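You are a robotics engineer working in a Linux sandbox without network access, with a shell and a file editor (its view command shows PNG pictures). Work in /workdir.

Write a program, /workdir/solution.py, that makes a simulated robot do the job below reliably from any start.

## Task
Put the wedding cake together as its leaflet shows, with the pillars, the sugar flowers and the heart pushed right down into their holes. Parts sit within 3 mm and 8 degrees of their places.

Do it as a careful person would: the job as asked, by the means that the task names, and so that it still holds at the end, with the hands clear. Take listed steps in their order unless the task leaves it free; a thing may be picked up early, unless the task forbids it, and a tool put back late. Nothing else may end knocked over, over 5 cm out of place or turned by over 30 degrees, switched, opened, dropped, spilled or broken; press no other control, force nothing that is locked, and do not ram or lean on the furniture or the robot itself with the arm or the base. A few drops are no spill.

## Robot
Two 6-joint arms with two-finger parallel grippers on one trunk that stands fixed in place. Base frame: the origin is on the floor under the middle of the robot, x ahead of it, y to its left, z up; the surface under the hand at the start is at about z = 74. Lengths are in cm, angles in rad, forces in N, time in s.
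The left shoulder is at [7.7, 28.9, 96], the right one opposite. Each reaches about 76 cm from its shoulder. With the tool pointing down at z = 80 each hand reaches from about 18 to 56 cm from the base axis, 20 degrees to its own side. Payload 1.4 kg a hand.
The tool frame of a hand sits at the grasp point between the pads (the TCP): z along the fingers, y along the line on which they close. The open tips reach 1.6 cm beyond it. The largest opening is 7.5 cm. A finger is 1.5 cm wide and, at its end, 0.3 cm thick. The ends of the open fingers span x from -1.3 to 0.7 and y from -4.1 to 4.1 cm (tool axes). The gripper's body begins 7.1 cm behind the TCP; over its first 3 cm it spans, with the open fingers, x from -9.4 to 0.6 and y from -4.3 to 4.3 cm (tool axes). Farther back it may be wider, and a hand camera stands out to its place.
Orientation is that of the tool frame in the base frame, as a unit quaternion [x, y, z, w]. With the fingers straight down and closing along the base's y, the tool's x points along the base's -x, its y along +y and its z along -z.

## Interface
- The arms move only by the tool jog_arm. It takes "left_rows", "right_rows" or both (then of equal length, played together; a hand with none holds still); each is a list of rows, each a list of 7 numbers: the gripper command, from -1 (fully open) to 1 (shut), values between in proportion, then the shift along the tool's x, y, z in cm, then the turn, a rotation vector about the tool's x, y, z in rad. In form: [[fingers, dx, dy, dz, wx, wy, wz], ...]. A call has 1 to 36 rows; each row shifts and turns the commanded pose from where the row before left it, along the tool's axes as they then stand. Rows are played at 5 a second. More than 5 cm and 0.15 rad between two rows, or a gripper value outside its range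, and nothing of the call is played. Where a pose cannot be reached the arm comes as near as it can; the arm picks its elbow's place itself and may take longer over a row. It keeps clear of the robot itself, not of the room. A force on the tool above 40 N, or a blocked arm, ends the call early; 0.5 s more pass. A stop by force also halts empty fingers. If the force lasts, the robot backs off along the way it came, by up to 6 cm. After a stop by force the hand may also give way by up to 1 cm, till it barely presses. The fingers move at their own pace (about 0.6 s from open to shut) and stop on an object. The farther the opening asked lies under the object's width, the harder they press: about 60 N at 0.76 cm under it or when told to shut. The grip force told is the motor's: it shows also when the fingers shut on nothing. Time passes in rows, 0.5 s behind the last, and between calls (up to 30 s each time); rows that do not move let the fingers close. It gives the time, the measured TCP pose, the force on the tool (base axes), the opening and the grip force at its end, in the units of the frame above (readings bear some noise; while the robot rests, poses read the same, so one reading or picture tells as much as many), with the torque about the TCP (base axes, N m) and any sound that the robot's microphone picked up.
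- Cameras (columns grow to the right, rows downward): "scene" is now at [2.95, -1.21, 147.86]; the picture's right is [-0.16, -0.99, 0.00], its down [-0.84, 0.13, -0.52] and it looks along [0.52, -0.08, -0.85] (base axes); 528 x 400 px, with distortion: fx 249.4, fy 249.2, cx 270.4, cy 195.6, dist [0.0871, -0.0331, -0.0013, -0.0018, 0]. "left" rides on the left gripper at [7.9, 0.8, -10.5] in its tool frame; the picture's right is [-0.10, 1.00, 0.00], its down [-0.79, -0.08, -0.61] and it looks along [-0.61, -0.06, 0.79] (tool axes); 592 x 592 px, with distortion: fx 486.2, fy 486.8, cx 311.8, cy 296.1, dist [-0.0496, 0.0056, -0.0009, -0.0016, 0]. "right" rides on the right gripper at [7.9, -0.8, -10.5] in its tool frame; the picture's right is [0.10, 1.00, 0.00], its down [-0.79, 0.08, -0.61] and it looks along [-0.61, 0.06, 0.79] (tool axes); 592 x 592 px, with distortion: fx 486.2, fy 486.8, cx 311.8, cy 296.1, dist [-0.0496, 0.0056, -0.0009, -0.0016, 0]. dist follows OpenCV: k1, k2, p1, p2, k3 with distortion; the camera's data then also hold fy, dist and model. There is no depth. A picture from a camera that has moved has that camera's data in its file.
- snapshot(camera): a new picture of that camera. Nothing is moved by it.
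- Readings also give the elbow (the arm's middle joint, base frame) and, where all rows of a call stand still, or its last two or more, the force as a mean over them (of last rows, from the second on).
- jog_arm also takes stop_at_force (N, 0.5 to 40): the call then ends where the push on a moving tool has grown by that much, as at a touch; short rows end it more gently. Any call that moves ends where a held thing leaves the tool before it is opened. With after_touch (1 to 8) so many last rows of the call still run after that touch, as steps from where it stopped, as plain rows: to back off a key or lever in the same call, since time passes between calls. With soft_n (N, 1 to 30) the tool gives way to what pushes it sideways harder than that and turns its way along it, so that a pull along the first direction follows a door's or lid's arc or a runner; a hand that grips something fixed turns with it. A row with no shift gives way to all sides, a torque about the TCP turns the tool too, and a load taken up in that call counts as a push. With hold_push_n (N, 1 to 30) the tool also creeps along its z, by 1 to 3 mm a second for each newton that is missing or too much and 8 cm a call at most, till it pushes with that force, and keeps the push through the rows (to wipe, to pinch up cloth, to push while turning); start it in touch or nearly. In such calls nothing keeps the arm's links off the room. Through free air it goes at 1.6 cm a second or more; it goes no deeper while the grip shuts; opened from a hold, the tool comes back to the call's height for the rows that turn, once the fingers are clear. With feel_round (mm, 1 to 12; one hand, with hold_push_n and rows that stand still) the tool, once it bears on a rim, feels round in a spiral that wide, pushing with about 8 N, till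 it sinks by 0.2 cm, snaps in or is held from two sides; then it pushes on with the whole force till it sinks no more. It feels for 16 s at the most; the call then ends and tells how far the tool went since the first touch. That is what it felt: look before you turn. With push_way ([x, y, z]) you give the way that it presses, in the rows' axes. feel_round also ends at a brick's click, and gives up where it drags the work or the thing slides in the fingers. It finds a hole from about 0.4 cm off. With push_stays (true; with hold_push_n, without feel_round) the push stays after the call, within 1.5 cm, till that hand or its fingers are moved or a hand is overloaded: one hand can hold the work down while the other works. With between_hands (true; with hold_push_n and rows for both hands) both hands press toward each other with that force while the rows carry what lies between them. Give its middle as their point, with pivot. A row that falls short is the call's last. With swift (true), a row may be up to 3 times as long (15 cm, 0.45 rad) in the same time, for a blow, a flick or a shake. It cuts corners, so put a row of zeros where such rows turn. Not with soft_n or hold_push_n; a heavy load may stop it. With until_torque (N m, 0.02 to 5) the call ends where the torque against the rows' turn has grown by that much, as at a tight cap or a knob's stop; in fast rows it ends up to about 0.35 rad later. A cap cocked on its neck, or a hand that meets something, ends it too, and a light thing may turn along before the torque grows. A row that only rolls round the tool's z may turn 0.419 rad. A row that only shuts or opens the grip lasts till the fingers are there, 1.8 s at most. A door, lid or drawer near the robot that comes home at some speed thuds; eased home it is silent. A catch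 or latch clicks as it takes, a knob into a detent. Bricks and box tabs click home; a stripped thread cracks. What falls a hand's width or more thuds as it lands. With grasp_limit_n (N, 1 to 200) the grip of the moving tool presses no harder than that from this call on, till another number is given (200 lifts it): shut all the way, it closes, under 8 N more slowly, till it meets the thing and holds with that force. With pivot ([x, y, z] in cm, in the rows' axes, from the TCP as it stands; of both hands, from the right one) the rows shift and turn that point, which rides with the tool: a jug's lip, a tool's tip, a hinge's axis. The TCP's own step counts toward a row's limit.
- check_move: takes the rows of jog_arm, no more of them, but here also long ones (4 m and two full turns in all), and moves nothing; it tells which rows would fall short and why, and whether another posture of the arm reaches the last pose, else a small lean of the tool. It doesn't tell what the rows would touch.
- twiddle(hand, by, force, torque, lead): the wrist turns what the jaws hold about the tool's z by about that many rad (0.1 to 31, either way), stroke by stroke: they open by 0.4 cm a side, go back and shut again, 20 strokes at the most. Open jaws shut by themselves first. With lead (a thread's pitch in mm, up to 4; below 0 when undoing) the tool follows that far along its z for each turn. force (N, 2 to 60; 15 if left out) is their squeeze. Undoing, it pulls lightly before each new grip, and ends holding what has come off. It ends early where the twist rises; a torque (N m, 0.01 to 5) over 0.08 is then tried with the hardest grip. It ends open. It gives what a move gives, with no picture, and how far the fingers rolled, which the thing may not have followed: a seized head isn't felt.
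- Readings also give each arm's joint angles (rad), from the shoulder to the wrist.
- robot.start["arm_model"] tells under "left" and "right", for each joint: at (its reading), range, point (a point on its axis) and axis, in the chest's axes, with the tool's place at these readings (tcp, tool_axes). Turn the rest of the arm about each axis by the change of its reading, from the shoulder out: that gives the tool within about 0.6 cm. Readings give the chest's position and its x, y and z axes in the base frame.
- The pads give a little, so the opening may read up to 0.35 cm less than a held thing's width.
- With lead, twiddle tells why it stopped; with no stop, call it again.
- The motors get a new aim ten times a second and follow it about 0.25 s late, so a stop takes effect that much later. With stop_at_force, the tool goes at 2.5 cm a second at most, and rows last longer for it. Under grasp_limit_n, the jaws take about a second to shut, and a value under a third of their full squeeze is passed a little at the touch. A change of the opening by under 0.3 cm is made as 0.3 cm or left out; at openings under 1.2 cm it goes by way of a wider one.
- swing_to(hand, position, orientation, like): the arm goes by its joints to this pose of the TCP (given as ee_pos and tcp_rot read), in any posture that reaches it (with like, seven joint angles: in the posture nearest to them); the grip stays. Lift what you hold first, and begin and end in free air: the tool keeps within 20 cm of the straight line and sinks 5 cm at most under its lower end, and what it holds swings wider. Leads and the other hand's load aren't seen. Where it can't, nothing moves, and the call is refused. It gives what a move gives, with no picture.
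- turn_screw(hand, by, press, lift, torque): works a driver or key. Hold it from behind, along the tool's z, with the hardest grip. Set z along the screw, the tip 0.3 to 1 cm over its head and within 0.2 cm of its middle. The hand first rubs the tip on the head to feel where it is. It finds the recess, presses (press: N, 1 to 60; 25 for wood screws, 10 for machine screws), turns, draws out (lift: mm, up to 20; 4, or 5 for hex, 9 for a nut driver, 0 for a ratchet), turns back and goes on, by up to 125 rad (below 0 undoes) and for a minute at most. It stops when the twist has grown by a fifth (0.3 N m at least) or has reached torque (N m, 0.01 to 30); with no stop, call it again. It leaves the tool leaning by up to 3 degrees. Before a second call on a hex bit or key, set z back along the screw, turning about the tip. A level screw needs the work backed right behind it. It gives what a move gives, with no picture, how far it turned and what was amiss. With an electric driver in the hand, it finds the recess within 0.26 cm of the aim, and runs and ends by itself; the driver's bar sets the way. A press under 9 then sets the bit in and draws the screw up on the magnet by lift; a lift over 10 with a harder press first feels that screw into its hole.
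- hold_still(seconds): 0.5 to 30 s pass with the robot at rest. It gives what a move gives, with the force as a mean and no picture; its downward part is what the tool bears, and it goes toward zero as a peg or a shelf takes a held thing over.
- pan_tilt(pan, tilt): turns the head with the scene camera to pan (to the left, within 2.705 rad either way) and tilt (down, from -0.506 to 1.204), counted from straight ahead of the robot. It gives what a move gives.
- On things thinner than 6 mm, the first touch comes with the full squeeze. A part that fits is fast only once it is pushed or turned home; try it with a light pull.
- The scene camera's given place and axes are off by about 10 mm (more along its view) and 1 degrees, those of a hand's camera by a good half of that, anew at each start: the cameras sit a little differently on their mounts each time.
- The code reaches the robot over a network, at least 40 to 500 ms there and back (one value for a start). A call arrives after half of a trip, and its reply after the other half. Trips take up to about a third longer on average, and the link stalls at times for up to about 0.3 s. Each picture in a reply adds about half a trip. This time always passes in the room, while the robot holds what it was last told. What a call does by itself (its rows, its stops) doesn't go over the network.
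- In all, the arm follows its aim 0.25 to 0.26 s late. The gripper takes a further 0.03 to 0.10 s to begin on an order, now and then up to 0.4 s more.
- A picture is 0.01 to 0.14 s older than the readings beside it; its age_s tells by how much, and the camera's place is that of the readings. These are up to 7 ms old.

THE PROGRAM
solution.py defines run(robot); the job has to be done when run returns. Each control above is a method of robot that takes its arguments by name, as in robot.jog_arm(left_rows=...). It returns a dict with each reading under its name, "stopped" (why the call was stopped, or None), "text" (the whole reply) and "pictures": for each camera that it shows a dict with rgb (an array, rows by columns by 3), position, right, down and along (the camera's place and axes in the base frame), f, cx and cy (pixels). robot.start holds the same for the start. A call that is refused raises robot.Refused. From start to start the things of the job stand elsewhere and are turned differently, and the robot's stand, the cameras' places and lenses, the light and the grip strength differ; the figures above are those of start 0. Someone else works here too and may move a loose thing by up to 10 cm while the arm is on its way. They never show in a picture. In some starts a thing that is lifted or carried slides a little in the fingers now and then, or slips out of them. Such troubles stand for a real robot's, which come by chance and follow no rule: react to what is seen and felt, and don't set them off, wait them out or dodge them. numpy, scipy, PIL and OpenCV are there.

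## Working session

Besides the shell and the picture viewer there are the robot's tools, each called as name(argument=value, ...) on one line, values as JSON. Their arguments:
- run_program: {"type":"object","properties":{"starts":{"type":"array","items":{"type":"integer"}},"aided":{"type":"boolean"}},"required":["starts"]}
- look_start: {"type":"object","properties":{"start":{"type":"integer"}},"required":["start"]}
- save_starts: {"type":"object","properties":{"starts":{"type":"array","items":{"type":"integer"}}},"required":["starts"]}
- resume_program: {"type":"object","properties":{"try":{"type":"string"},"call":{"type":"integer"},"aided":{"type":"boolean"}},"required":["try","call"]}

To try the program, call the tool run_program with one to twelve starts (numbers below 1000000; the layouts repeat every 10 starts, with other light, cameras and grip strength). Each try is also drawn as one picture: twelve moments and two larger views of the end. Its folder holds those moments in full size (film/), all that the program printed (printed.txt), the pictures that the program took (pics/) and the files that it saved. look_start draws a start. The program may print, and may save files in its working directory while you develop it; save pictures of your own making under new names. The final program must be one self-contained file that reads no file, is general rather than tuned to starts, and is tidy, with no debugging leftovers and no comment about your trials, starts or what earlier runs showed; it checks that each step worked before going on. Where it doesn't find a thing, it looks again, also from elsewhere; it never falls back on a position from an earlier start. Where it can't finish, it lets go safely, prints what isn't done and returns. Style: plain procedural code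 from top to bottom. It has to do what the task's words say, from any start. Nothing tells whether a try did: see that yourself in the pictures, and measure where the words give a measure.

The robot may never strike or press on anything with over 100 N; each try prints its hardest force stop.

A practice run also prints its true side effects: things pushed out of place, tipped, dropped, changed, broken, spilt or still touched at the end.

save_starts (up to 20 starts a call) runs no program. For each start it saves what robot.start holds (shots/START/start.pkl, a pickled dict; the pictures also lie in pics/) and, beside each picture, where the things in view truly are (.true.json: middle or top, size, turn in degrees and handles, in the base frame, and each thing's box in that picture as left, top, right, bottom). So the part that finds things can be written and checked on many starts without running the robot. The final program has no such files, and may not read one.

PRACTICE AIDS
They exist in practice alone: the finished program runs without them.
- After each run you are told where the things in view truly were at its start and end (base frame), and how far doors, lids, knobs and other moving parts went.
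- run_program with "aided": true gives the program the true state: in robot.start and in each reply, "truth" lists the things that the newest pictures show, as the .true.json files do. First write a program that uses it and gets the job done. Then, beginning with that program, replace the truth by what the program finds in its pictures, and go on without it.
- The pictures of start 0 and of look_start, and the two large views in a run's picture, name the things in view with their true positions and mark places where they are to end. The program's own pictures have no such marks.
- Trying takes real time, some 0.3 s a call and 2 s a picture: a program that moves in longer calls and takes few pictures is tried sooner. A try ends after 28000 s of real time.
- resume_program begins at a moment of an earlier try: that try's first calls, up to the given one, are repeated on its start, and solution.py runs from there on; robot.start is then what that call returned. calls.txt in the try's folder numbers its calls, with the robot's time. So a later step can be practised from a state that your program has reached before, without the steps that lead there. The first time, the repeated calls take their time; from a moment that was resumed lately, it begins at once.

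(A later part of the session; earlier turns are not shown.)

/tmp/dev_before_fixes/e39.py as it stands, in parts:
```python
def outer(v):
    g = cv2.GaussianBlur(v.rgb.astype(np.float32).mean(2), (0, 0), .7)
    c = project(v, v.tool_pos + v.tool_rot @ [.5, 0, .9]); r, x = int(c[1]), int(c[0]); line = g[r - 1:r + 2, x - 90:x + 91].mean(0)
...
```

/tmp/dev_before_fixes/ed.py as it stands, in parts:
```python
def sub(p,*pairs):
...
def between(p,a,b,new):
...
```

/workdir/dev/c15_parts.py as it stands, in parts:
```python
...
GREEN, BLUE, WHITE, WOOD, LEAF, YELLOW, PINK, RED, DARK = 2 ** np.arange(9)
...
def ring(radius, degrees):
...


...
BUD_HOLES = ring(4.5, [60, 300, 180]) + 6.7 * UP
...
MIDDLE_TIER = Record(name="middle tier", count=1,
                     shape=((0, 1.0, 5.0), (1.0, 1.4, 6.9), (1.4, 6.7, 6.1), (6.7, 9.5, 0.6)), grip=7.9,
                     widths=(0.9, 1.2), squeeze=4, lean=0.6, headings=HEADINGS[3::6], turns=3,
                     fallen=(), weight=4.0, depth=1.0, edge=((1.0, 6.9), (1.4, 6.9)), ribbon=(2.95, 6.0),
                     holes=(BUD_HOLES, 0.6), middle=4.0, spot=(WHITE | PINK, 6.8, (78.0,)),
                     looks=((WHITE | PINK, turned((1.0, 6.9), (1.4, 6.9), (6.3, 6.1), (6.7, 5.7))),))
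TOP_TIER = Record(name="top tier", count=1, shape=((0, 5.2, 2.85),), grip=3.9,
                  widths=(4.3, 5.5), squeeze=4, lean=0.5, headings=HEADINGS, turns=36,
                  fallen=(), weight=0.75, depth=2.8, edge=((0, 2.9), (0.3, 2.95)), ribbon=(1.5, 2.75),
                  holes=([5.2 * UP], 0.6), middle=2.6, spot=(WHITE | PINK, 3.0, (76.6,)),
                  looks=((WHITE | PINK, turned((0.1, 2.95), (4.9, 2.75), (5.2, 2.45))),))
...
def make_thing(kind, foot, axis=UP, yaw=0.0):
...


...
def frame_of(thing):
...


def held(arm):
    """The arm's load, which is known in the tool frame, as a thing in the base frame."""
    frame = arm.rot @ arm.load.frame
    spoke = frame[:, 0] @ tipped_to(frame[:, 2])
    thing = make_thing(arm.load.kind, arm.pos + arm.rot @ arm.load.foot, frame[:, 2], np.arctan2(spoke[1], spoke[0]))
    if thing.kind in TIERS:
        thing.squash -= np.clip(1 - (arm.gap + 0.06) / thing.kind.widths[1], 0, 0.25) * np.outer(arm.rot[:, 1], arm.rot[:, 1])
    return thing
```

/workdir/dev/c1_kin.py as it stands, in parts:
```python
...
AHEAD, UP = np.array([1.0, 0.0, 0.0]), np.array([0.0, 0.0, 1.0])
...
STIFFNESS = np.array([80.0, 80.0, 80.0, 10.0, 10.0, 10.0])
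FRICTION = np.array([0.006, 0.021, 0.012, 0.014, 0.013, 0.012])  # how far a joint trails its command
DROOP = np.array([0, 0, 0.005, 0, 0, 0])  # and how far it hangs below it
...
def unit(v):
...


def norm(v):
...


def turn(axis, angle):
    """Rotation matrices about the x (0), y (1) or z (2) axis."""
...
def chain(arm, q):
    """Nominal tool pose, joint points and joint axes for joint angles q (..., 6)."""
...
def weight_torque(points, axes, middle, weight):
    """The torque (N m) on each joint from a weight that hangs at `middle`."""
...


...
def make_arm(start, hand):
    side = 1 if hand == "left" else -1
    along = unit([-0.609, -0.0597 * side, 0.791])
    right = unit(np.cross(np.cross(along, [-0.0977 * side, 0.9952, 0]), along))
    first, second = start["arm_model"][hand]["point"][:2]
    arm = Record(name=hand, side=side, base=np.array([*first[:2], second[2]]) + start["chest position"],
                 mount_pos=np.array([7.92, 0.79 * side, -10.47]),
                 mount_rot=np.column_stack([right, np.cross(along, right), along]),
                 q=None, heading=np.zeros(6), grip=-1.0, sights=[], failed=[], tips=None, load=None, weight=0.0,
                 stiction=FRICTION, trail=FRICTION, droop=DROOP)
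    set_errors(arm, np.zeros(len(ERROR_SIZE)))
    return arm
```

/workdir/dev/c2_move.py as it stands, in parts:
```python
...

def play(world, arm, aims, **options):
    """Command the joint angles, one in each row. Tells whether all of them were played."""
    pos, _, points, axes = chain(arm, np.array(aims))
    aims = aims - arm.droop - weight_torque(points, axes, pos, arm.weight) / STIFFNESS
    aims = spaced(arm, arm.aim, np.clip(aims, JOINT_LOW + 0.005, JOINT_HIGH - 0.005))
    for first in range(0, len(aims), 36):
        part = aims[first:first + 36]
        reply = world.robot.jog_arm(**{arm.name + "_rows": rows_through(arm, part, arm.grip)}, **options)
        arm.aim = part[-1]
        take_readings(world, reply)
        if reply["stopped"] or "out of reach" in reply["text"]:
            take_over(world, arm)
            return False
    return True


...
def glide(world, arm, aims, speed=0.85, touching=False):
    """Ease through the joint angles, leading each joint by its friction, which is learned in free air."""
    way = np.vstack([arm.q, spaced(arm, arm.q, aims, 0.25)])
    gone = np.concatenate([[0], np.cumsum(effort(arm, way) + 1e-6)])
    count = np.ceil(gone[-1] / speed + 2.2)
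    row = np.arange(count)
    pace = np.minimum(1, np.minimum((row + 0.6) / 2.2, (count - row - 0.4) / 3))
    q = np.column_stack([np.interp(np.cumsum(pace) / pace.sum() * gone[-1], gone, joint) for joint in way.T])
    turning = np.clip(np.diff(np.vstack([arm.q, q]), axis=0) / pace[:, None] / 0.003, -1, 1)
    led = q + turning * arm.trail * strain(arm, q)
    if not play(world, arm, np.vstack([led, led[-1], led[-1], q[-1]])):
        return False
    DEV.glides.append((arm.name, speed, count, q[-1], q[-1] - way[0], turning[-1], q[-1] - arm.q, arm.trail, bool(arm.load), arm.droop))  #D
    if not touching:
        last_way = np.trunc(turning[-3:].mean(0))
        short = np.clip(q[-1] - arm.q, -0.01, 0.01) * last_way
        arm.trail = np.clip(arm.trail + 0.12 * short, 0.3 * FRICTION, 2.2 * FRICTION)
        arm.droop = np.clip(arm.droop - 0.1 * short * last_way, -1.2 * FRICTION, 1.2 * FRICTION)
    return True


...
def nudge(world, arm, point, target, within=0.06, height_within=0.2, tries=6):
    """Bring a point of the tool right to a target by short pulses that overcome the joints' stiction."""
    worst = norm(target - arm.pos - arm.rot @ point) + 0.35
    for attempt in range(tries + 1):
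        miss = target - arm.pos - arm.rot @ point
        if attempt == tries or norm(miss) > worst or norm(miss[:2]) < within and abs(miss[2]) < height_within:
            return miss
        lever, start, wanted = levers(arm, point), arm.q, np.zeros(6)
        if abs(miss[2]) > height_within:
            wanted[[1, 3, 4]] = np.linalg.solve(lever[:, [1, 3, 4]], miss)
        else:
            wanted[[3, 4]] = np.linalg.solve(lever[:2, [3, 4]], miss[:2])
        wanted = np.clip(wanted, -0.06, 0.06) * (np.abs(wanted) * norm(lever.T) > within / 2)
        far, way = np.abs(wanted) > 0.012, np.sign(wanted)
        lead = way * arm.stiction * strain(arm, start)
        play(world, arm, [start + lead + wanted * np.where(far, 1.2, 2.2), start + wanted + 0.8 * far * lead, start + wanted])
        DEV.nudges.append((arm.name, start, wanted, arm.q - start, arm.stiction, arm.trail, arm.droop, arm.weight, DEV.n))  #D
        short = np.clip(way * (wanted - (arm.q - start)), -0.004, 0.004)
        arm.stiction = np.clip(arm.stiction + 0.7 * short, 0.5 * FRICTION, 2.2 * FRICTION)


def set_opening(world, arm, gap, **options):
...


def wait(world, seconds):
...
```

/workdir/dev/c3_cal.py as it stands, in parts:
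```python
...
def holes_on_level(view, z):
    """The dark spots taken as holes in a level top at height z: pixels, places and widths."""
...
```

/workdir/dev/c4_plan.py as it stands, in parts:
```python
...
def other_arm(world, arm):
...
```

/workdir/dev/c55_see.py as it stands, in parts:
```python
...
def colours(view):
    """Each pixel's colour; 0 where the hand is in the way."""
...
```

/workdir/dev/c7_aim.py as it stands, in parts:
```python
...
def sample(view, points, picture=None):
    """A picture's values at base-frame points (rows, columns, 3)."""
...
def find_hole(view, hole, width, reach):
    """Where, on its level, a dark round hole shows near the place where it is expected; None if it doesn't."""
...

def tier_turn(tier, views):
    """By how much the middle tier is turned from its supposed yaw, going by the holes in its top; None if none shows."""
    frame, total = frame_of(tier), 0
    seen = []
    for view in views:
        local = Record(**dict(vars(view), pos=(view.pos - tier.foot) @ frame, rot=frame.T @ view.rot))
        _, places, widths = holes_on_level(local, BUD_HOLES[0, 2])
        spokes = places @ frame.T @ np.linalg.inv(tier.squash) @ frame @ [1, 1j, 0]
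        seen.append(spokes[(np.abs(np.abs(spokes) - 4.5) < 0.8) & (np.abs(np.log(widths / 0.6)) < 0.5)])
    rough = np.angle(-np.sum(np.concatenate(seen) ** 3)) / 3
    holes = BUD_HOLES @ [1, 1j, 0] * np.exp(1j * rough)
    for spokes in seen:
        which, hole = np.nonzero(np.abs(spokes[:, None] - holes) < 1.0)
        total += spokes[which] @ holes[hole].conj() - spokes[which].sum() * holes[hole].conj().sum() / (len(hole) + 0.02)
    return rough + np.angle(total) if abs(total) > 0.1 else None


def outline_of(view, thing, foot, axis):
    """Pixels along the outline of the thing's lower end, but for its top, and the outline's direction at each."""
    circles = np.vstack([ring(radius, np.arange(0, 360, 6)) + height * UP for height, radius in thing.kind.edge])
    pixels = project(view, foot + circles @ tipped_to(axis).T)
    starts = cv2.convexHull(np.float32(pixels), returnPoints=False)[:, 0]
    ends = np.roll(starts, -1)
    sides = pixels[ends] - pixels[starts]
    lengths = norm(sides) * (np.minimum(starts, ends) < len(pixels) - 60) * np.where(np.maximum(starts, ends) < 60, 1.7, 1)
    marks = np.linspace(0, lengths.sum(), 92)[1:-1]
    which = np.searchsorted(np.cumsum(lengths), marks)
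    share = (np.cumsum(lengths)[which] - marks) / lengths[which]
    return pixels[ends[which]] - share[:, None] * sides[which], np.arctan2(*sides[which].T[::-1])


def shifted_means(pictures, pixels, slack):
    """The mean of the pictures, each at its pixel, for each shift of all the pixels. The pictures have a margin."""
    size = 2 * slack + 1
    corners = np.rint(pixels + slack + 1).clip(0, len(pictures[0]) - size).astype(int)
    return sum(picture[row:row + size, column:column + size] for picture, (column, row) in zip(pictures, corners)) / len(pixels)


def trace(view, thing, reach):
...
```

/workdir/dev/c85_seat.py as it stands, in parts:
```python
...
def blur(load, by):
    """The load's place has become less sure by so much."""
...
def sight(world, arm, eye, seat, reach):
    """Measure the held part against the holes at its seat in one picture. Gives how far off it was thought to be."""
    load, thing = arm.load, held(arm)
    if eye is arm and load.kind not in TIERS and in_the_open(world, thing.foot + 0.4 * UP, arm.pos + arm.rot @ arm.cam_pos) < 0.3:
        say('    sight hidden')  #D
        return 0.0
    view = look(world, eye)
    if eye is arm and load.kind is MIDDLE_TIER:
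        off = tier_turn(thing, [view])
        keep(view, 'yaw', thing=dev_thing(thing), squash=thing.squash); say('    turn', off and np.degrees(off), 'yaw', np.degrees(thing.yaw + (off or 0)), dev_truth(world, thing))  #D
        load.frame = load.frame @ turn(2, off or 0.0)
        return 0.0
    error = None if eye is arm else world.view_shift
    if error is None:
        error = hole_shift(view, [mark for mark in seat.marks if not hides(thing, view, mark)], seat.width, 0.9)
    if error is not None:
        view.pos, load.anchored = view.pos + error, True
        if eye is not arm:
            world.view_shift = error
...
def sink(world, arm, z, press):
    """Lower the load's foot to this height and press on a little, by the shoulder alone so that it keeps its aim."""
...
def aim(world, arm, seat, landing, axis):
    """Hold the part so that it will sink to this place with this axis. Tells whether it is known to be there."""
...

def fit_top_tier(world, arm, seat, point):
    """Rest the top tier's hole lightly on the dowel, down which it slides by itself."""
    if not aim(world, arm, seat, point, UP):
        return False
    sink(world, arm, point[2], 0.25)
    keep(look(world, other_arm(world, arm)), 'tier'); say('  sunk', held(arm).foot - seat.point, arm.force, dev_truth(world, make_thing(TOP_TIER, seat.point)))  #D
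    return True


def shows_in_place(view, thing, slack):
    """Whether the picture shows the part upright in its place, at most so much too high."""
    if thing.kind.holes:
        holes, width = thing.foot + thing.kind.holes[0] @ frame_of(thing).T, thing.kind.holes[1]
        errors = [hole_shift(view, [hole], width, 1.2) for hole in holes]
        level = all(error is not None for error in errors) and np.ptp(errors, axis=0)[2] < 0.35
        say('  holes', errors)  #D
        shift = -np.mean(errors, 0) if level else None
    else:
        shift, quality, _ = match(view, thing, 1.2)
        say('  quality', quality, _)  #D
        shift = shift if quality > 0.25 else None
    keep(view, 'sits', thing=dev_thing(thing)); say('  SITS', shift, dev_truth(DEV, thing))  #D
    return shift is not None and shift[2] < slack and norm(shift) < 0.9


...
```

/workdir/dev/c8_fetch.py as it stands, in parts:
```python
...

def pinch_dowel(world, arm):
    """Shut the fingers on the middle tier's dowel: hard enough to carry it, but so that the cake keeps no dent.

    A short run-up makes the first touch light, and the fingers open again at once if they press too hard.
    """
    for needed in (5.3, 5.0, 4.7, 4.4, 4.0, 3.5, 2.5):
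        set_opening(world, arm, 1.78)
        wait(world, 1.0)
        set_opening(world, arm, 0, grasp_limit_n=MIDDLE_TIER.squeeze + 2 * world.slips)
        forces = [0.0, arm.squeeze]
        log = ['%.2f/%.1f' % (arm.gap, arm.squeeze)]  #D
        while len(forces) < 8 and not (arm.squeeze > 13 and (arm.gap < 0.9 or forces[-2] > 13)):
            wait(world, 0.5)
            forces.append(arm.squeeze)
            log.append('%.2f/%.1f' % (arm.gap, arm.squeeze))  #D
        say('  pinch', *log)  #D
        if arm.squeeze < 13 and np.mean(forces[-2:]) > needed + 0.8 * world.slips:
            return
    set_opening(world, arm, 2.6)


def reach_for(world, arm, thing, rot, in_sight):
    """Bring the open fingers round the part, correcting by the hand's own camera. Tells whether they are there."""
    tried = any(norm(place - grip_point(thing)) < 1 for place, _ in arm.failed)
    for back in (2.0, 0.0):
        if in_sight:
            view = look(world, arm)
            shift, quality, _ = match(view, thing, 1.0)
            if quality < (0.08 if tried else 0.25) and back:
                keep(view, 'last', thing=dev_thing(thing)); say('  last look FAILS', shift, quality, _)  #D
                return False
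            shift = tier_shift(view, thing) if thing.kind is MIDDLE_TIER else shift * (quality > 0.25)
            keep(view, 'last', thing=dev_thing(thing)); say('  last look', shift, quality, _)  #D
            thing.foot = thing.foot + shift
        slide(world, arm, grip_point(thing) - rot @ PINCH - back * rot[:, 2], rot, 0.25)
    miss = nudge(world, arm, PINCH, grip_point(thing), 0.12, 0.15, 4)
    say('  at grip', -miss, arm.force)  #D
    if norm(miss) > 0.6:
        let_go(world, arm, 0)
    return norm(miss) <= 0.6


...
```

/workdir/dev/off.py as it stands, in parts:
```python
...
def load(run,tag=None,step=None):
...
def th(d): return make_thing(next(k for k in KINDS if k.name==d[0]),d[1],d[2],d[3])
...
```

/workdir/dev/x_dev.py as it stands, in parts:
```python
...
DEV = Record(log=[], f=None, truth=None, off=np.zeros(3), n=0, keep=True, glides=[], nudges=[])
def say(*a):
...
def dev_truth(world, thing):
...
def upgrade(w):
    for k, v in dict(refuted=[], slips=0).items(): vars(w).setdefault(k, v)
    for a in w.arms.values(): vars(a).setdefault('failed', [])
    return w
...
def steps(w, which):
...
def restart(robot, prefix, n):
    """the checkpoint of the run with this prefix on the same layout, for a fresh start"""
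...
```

```bash
cd /workdir; cat dev/off.py | head -60; dev/o <<'E'
import glob
for d in sorted(glob.glob('runs/052_start6*'))+sorted(glob.glob('runs/045_start4*')):
    r=d[5:]; row=[]
    for v in load(r,'sits',14)[:8]:
        t=th(v.thing)
        T=[x for x in v.truth or [] if x['name']=='top cake tier']
        a=np.degrees(np.arctan2(*(v.pos-t.foot)[1::-1]))
        pts=np.stack([t.foot+ring(2.8,a+np.linspace(-50,50,15))+h*UP for h in (.5,.8,1.1)])
        up=np.stack([t.foot+ring(2.75,a+np.linspace(-50,50,15))+h*UP for h in (2.2,3,4)])
        m=np.float32(colours(v)&(PINK|RED)>0); w=np.float32(colours(v)&WHITE>0)
        row.append('%s:%.1f/%.1f/%.1f'%(T and '%.1f'%T[0]['centre'][2],sample(v,pts,m).mean(),sample(v,up,m).mean(),sample(v,up,w).mean()))
    print(r[-2:],*row)
E
```

```text
import sys,pickle,os
_d=os.path.dirname(os.path.abspath(__file__))
import glob as _g
for _f in [_d+'/c1_kin.py',_d+'/c15_parts.py']+sorted(_g.glob(_d+'/c[2-9]*_*.py'),key=lambda f:f.replace('_','!'))+[_d+'/x_dev.py']: exec(compile(open(_f).read(),_f,'exec'))
np.set_printoptions(precision=2,suppress=True,linewidth=200)
_st=pickle.load(open(_d+'/../shots/0/start.pkl','rb'))
def records(run):
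    f=open(f'{_d}/../runs/{run}/log.pkl','rb')
    while True:
        try: d=pickle.load(f)
        except EOFError: return
        yield from d if isinstance(d,list) else [d]
def load(run,tag=None,step=None):
    out=[]
    for d in records(run):
        if tag and d['tag'] not in tag.split() or step is not None and d['step'] not in np.atleast_1d(step): continue
        v=Record(**d); v.rgb=cv2.imdecode(v.png,1)
        if 'step' in d: v.rgb=np.ascontiguousarray(v.rgb[...,::-1])
        v.arm=None; v.colours=None
        if v.hand: v.arm=make_arm(_st,v.hand); set_errors(v.arm,v.errors); v.arm.table_colour=getattr(v,'table',None)
        out.append(v)
    return out
def show(ims,cols=3,name='a',scale=1,flip=False):
    ims=[np.ascontiguousarray(i[::-1,::-1]) if flip else i for i in ims]
    H=max(i.shape[0] for i in ims); W=max(i.shape[1] for i in ims)
    ims=[np.pad(i,((0,H-i.shape[0]),(0,W-i.shape[1]),(0,0))) for i in ims]
    while len(ims)%cols: ims.append(ims[0]*0)
    m=np.vstack([np.hstack(ims[i:i+cols]) for i in range(0,len(ims),cols)])
    if scale!=1: m=cv2.resize(m,None,fx=scale,fy=scale,interpolation=cv2.INTER_AREA if scale<1 else cv2.INTER_CUBIC)
    cv2.imwrite(f'{_d}/../v/{name}.png',m[:,:,::-1])
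RUNS=['032_start%d'%s for s in (20,21,22,23,24)]+['031_start15']+['032_start%d'%s for s in (26,27,28,29)]
def scene(run):
    V=load(run); a,b,cake=pickle.load(open(f'{_d}/../runs/{run}/cal2.pkl','rb')); T=[]
    for v in V[1:]: set_errors(v.arm,a if v.hand=='left' else b); place_view(v)
    for v in V:
        for t in v.truth or []:
            if not any(u['name']==t['name'] and norm(np.subtract(u['centre'],t['centre']))<.5 for u in T): T.append(dict(t))
    c=[t for t in T if t['name']=='bottom cake tier'][0]; a=cake[2]-np.radians(c['yaw']+90); c0=np.array([*c['centre'][:2],0])
    for t in T: t['p']=turn(2,a)@(t['centre']-c0)+[*cake[:2],0]; t['a']=np.radians(t['yaw'])+a
    return V[1:],cake,T,V[0]
import json
def pic_views(run, arms):
    out=[]; last={}
    for f in sorted(_g.glob(f'{_d}/../runs/{run}/pics/*.png')):
        h=f.split('_')[-1][:-4]
        if h=='scene' or '/000_' in f: continue
        d=json.load(open(f[:-4]+'.json')); arm=arms[h]
        v=Record(arm=arm,file=f,rgb=cv2.imread(f)[:,:,::-1],dist=np.array(d['dist'],float),matrix=np.array([[d['f'],0,d['cx']],[0,d['fy'],d['cy']],[0,0,1]]),pos=np.array(d['position']),rot=np.column_stack([d['right'],d['down'],d['along']]),gap=7.5)
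        rot=v.rot@arm.mount_rot.T; v.q=nominal_joints(arm,v.pos-rot@arm.mount_pos,rot); v.heading=np.sign(v.q-last.get(h,v.q)); last[h]=v.q; place_view(v); out.append(v)
    return out

def world_of(run):
    V,cake,T,H=scene(run)
    for h in HANDS:
        vs=[v for v in V if v.hand==h]; tc=table_colour(vs,cake)
        for v in vs: v.arm.table_colour=tc
    w=Record(cake=cake,things=[],fixtures=dict(cake=[(*cake[:2],0,0,0,9.9,82.2),(*cake[:2],0,0,0,12,75.2)]),random=np.random.default_rng(0))
    return w,V,T
COL={1:(40,90,50),2:(80,120,255),4:(255,255,255),8:(170,110,50),16:(0,255,0),32:(255,230,0),64:(255,100,200),128:(255,0,0),256:(30,30,30),0:(0,0,80)}
def paint(v):
60 95.9:0.9/0.0/1.0
61 95.9:1.0/0.0/1.0
62 95.9:1.0/0.0/1.0
63 76.6:0.0/0.0/0.7 76.6:0.0/0.0/0.9 76.6:0.0/0.0/1.0 []:0.0/0.0/0.8 []:0.0/0.0/0.8
64
65 95.9:1.0/0.0/1.0 95.9:1.0/0.0/1.0
66
67 95.9:1.0/0.0/1.0 95.9:1.0/0.0/1.0
68 95.9:1.0/0.0/1.0
69 96.0:0.0/0.0/0.8 96.0:0.0/0.0/0.9 96.0:0.1/0.2/0.8 96.0:0.0/0.0/1.0
40
41 95.9:1.0/0.0/1.0 95.9:1.0/0.0/1.0 95.9:0.8/0.0/1.0 95.9:1.0/0.0/1.0 95.9:1.0/0.0/1.0 95.9:1.0/0.0/1.0 95.9:0.9/0.0/1.0
42
43
44
45
46 95.9:0.8/0.0/1.0 95.9:0.9/0.0/1.0 95.9:0.7/0.0/1.0 95.9:0.8/0.0/1.0 95.9:0.8/0.0/1.0 95.9:0.8/0.0/1.0 95.9:0.9/0.0/1.0
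47
48 95.9:1.0/0.0/1.0 95.9:0.3/0.1/0.9 95.9:0.3/0.1/0.9 95.9:0.5/0.0/1.0 95.9:0.3/0.1/0.9 95.9:0.3/0.0/1.0 95.9:0.5/0.0/0.9
49
```

```bash
cd /workdir; cp -r dev dev_bak_1; python3 - <<'E'
exec(open('/workdir/dev/ed.py').read())
sub('c1_kin.py','stiction=FRICTION, trail=FRICTION, droop=DROOP)','stiction=FRICTION, trail=FRICTION, droop=DROOP, give=np.array([1, 1.1, 1, 1.2, 1.2, 1]))')
sub('c2_move.py','''def play(world, arm, aims, **options):
    """Command the joint angles, one in each row. Tells whether all of them were played."""
    pos, _, points, axes = chain(arm, np.array(aims))
    aims = aims - arm.droop - weight_torque(points, axes, pos, arm.weight) / STIFFNESS
''','''def sagging(arm, q):
    """How far the load's weight is expected to pull each joint away from its command."""
    pos, _, points, axes = chain(arm, np.array(q))
    return weight_torque(points, axes, pos, arm.weight) / STIFFNESS


def learn_give(arm, goal):
    """Take in how far the loaded arm hangs from the joint angles that it was to reach."""
    sag = sagging(arm, goal)
    arm.give = np.clip(arm.give + 0.5 * (arm.q - goal) * sag / (sag ** 2 + 0.012 ** 2), 0.9, 2)


def play(world, arm, aims, **options):
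    """Command the joint angles, one in each row. Tells whether all of them were played."""
    aims = aims - arm.droop - arm.give * sagging(arm, aims)
''',
'''    if not touching:
        last_way''','''    if not touching:
        learn_give(arm, q[-1])
        last_way''',
'''        short = np.clip(way * (wanted - (arm.q - start)), -0.004, 0.004)
''','''        learn_give(arm, start + wanted)
        short = np.clip(way * (wanted - (arm.q - start)), -0.004, 0.004)
''')
sub('x_dev.py',"vars(a).setdefault('failed', [])","vars(a).setdefault('failed', []); vars(a).setdefault('give', np.array([1, 1.1, 1, 1.2, 1.2, 1]))")
sub('c15_parts.py','arm.gap + 0.06','arm.gap + 0.03','widths=(0.9, 1.2), squeeze=4,','widths=(0.9, 1.2), squeeze=8,')
# held yaw
between('c7_aim.py','def tier_turn(tier, views):','def outline_of','''def tier_turn(tier, views):
    """By how much the middle tier is turned from its supposed yaw, going by the holes in its top; None if none shows."""
    seen, total = [], 0
    for view in views:
        _, places, widths = holes_on_level(seen_from(tier, view), BUD_HOLES[0, 2])
        spokes = places @ [1, 1j, 0]
        seen.append(spokes[(np.abs(np.abs(spokes) - 4.5) < 0.8) & (np.abs(np.log(widths / 0.6)) < 0.5)])
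    rough = np.angle(-np.sum(np.concatenate(seen) ** 3)) / 3
    holes = BUD_HOLES @ [1, 1j, 0] * np.exp(1j * rough)
    for spokes in seen:
        which, hole = np.nonzero(np.abs(spokes[:, None] - holes) < 1.0)
        total += spokes[which] @ holes[hole].conj() - spokes[which].sum() * holes[hole].conj().sum() / (len(hole) + 0.02)
    return rough + np.angle(total) if abs(total) > 0.1 else None


def held_turn(tier, view):
    """The same for the tier in the hand, whose dowel is midway between the fingers, from that hand's camera."""
    frame, local = frame_of(tier), seen_from(tier, view)
    squash, tool = frame.T @ tier.squash @ frame, frame.T @ view.tool_rot
    aside = tool[:, 1] * (((view.tool_pos - tier.foot) @ frame - tier.grip * UP) @ tool[:, 1])
    nearest = BUD_HOLES[np.argsort(norm(BUD_HOLES - local.pos))[:2]]
    seen = [(hole, find_hole(local, squash @ hole + aside, 0.6, 1.0)) for hole in nearest]
    seen = [(hole, unit(place - local.pos)) for hole, place in seen if place is not None]
    if not seen:
        return 0.0
    holes, rays = map(np.array, zip(*seen))

    def misses(x):
        spokes = holes * [1, 1, 0] @ turn(2, x[3]).T
        places = tool @ x[:3] + aside + holes * UP + np.cross([*x[5:], 0], spokes) \\
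            + spokes @ (squash + x[4] * np.outer(tool[:, 1], tool[:, 1]))
        off = np.cross(rays, places - local.pos) / 0.04
        return np.append(off / (1 + norm(off)[:, None] ** 2 / 9) ** 0.25, x / [0.3, 0.06, 0.3, 0.1, 0.04, 0.03, 0.03])

    return least_squares(misses, np.zeros(7)).x[3]


''')
sub('c7_aim.py','def tier_turn(tier, views):','''def seen_from(thing, view):
    """The view with its camera's pose given in the thing's own frame."""
    frame = frame_of(thing)
    return Record(**dict(vars(view), pos=(view.pos - thing.foot) @ frame, rot=frame.T @ view.rot))


def tier_turn(tier, views):''')
sub('c85_seat.py','off = tier_turn(thing, [view])','off = held_turn(thing, view)','turn(2, off or 0.0)','turn(2, off)')
# pinch
between('c8_fetch.py','def pinch_dowel','def reach_for','''def pinch_dowel(world, arm):
    """Shut the fingers on the middle tier's dowel: hard enough to carry it, but so that the cake keeps no dent.

    The fingers open again at once if they press too hard, or if they hang on a wide gap, which ends in a hard squeeze.
    """
    limit, hanging = MIDDLE_TIER.squeeze + 0.7 * world.slips, 1.04
    for attempt, needed in enumerate((5.0, 5.0, 4.7, 4.7, 4.4, 4.0, 3.5, 2.5)):
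        set_opening(world, arm, 3.7 if attempt % 2 else 4.5, grasp_limit_n=200)
        wait(world, 0.5)
        set_opening(world, arm, 0, grasp_limit_n=min(limit, 10))
        forces = [0.0, arm.squeeze]
        log = ['%.2f/%.1f' % (arm.gap, arm.squeeze)]  #D
        if arm.gap > hanging and 6.3 < arm.squeeze < 13:
            say('  pinch', *log, 'hangs')  #D
            continue
        while len(forces) < 6 and not (arm.squeeze > 13 and (arm.gap < 0.9 or forces[-2] > 13)):
            wait(world, 0.5)
            forces.append(arm.squeeze)
            log.append('%.2f/%.1f' % (arm.gap, arm.squeeze))  #D
        say('  pinch', *log)  #D
        if arm.squeeze > 13:
            hanging -= 0.06
        elif np.mean(forces[-2:]) > needed + 0.7 * world.slips:
            return
        else:
            limit += 0.7
    set_opening(world, arm, 2.6)


''')
between('c85_seat.py','def fit_top_tier','def shows_in_place','''def fit_top_tier(world, arm, seat, point):
    """Put the top tier's hole over the end of the dowel, down which it slides by itself. Tells whether it is seen to be on."""
    if not aim(world, arm, seat, point, UP):
        return False
    sink(world, arm, point[2] - 0.65, 0.2)
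    say('  sunk', held(arm).foot - seat.point, arm.force, dev_truth(world, make_thing(TOP_TIER, seat.point)))  #D
    blur(arm.load, 0.5)
    if world.watching:
        sight(world, arm, other_arm(world, arm), seat, 1.0)
    say('  seen', held(arm).foot - seat.point, held(arm).axis, dev_truth(world, make_thing(TOP_TIER, seat.point)))  #D
    return held(arm).foot[2] < point[2] - 0.4


def shows_ribbon(view, tier):
    """Whether the picture shows pink where the tier's ribbon faces the camera."""
    height, radius = tier.kind.ribbon
    facing = np.degrees(np.arctan2(*(view.pos - tier.foot)[1::-1]))
    points = tier.foot + ring(radius, facing + np.linspace(-50, 50, 15)) + (height - np.array([0.4, 0.7, 1.0]))[:, None, None] * UP
    return sample(view, points, colours(view) & (PINK | RED) > 0).mean() > 0.3


''')
sub('c85_seat.py','''        shift = -np.mean(errors, 0) if level else None
''','''        shift = -np.mean(errors, 0) if level else None
        if level and thing.kind is TOP_TIER and not shows_ribbon(view, make_thing(TOP_TIER, thing.foot + shift)):
            shift = None
''')
E
cat dev/ed.py; grep -n "tier_turn\|holes_on_level" dev/c*.py; grep -n "def holes_on_level" -A22 dev/c*.py
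```

```text
def sub(p,*pairs):
    p='/workdir/dev/'+p; s=open(p).read()
    for a,b in zip(pairs[::2],pairs[1::2]):
        assert s.count(a)==1,(p,a,s.count(a)); s=s.replace(a,b)
    open(p,'w').write(s)
def between(p,a,b,new):
    p='/workdir/dev/'+p; s=open(p).read(); i=s.index(a); j=s.index(b,i+1) if b else len(s)
    open(p,'w').write(s[:i]+new+s[j:])
dev/c3_cal.py:40:def holes_on_level(view, z):
dev/c3_cal.py:53:    pixels, places, seen_widths = holes_on_level(view, holes[0, 2])
dev/c6_start.py:7:    _, places, widths = holes_on_level(view, CAKE_TOP)
dev/c7_aim.py:71:def tier_turn(tier, views):
dev/c7_aim.py:75:        _, places, widths = holes_on_level(seen_from(tier, view), BUD_HOLES[0, 2])
dev/c8_fetch.py:41:        seen.yaw = tier_turn(make_thing(MIDDLE_TIER, seen.foot), views)
dev/c3_cal.py:40:def holes_on_level(view, z):
dev/c3_cal.py-41-    """The dark spots taken as holes in a level top at height z: pixels, places and widths."""
dev/c3_cal.py-42-    spots = dark_spots(view)
dev/c3_cal.py-43-    if not len(spots):
dev/c3_cal.py-44-        return np.zeros((0, 2)), np.zeros((0, 3)), np.zeros(0)
dev/c3_cal.py-45-    places = on_level(view, spots[:, :2], z)
dev/c3_cal.py-46-    depth = (places - view.pos) @ view.rot[:, 2]
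dev/c3_cal.py-47-    area = spots[:, 2] * np.abs(depth) ** 3 / abs(view.pos[2] - z) / view.matrix[0, 0] ** 2
dev/c3_cal.py-48-    return spots[:, :2], places, 2 * np.sqrt(area / np.pi)
dev/c3_cal.py-49-
dev/c3_cal.py-50-
dev/c3_cal.py-51-def match_holes(view, holes, widths, reach):
dev/c3_cal.py-52-    """Pair the picture's holes with the known ones, which may seem shifted by up to `reach`."""
dev/c3_cal.py-53-    pixels, places, seen_widths = holes_on_level(view, holes[0, 2])
dev/c3_cal.py-54-    unlike = 99 * (np.abs(np.log(seen_widths[:, None] / widths)) > 0.4)
dev/c3_cal.py-55-    offsets = places[:, None] - holes
dev/c3_cal.py-56-    slack = 0.3 + 0.28 * reach
dev/c3_cal.py-57-    best, pairs = 0, (pixels[:0], np.zeros(0, int))
dev/c3_cal.py-58-    for shift in offsets[norm(offsets) + unlike < reach]:
dev/c3_cal.py-59-        misses = norm(offsets - shift) + unlike
dev/c3_cal.py-60-        good = misses.min(1) < slack
dev/c3_cal.py-61-        score = (1.3 * slack - misses.min(1)[good]).sum()
dev/c3_cal.py-62-        if score > best:
```

```bash
cd /workdir; cat > dev/e43.py <<'E'
_fit_top = fit_top_tier
def fit_top_tier(w, arm, seat, point):
    DEV.k = getattr(DEV, 'k', 0) + 1
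    off = ring(.4, [w.cake[0] * 1000])[0] * (DEV.k == 1)
    say('  OFFSET', off, 'give', arm.give)
    return _fit_top(w, arm, seat, point + off)
def run(robot):
    w = restart(robot, '047', 13); steps(w, [1, 2, 3, 13, 14]); say('give', [a.give for a in w.arms.values()])
E
./mk dev/e43.py; python3 -c "import solution"; cat mk; cat dev/sm
```

```text
#!/bin/bash
cd /workdir; cat dev/c1_kin.py dev/c15_parts.py $(python3 -c "import glob;print(*sorted(glob.glob('dev/c[2-9]*_*.py'),key=lambda f:f.replace('_','!')))") dev/x_dev.py "$@" dev/z_end.py > /workdir/solution.py; python3 -m py_compile solution.py; rm -f v/a.png
#!/usr/bin/env python3
# one line per start: for each step the number of fetch inspections / tries and trouble marks
import sys,glob,re
for d in sorted(glob.glob('/workdir/runs/%s*'%sys.argv[1])):
    try: L=open(d+'/log.txt').read().split('\n')
    except Exception: continue
    out=[]; cur=''
    for l in L:
        s=l.strip()
        if s.startswith('=== CHECKPOINT'): out.append(cur); cur=s.split()[2]+':'
        for k,c in (('inspect','i'),('lay down','L'),('NO LAY','N'),('FIND AGAIN','F'),('TAKE BACK','B'),('PUT FAILED','P'),('no route','R'),('!!','!'),('CRASH','CRASH'),('lifted','g')):
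            if s.startswith(k): cur+=c
        if s.startswith('TRY'): cur+='+' if ' IN ' in s else '-'
        if s.startswith('RESULT') and s.endswith('False'): cur+='=FAIL'
    out.append(cur)
    print(d.split('/')[-1],' '.join(o for o in out if not o.endswith(':ig+')), '| last', [l for l in L if 'CHECKPOINT' in l][-1:][0][15:] if any('CHECKPOINT' in l for l in L) else '')
```

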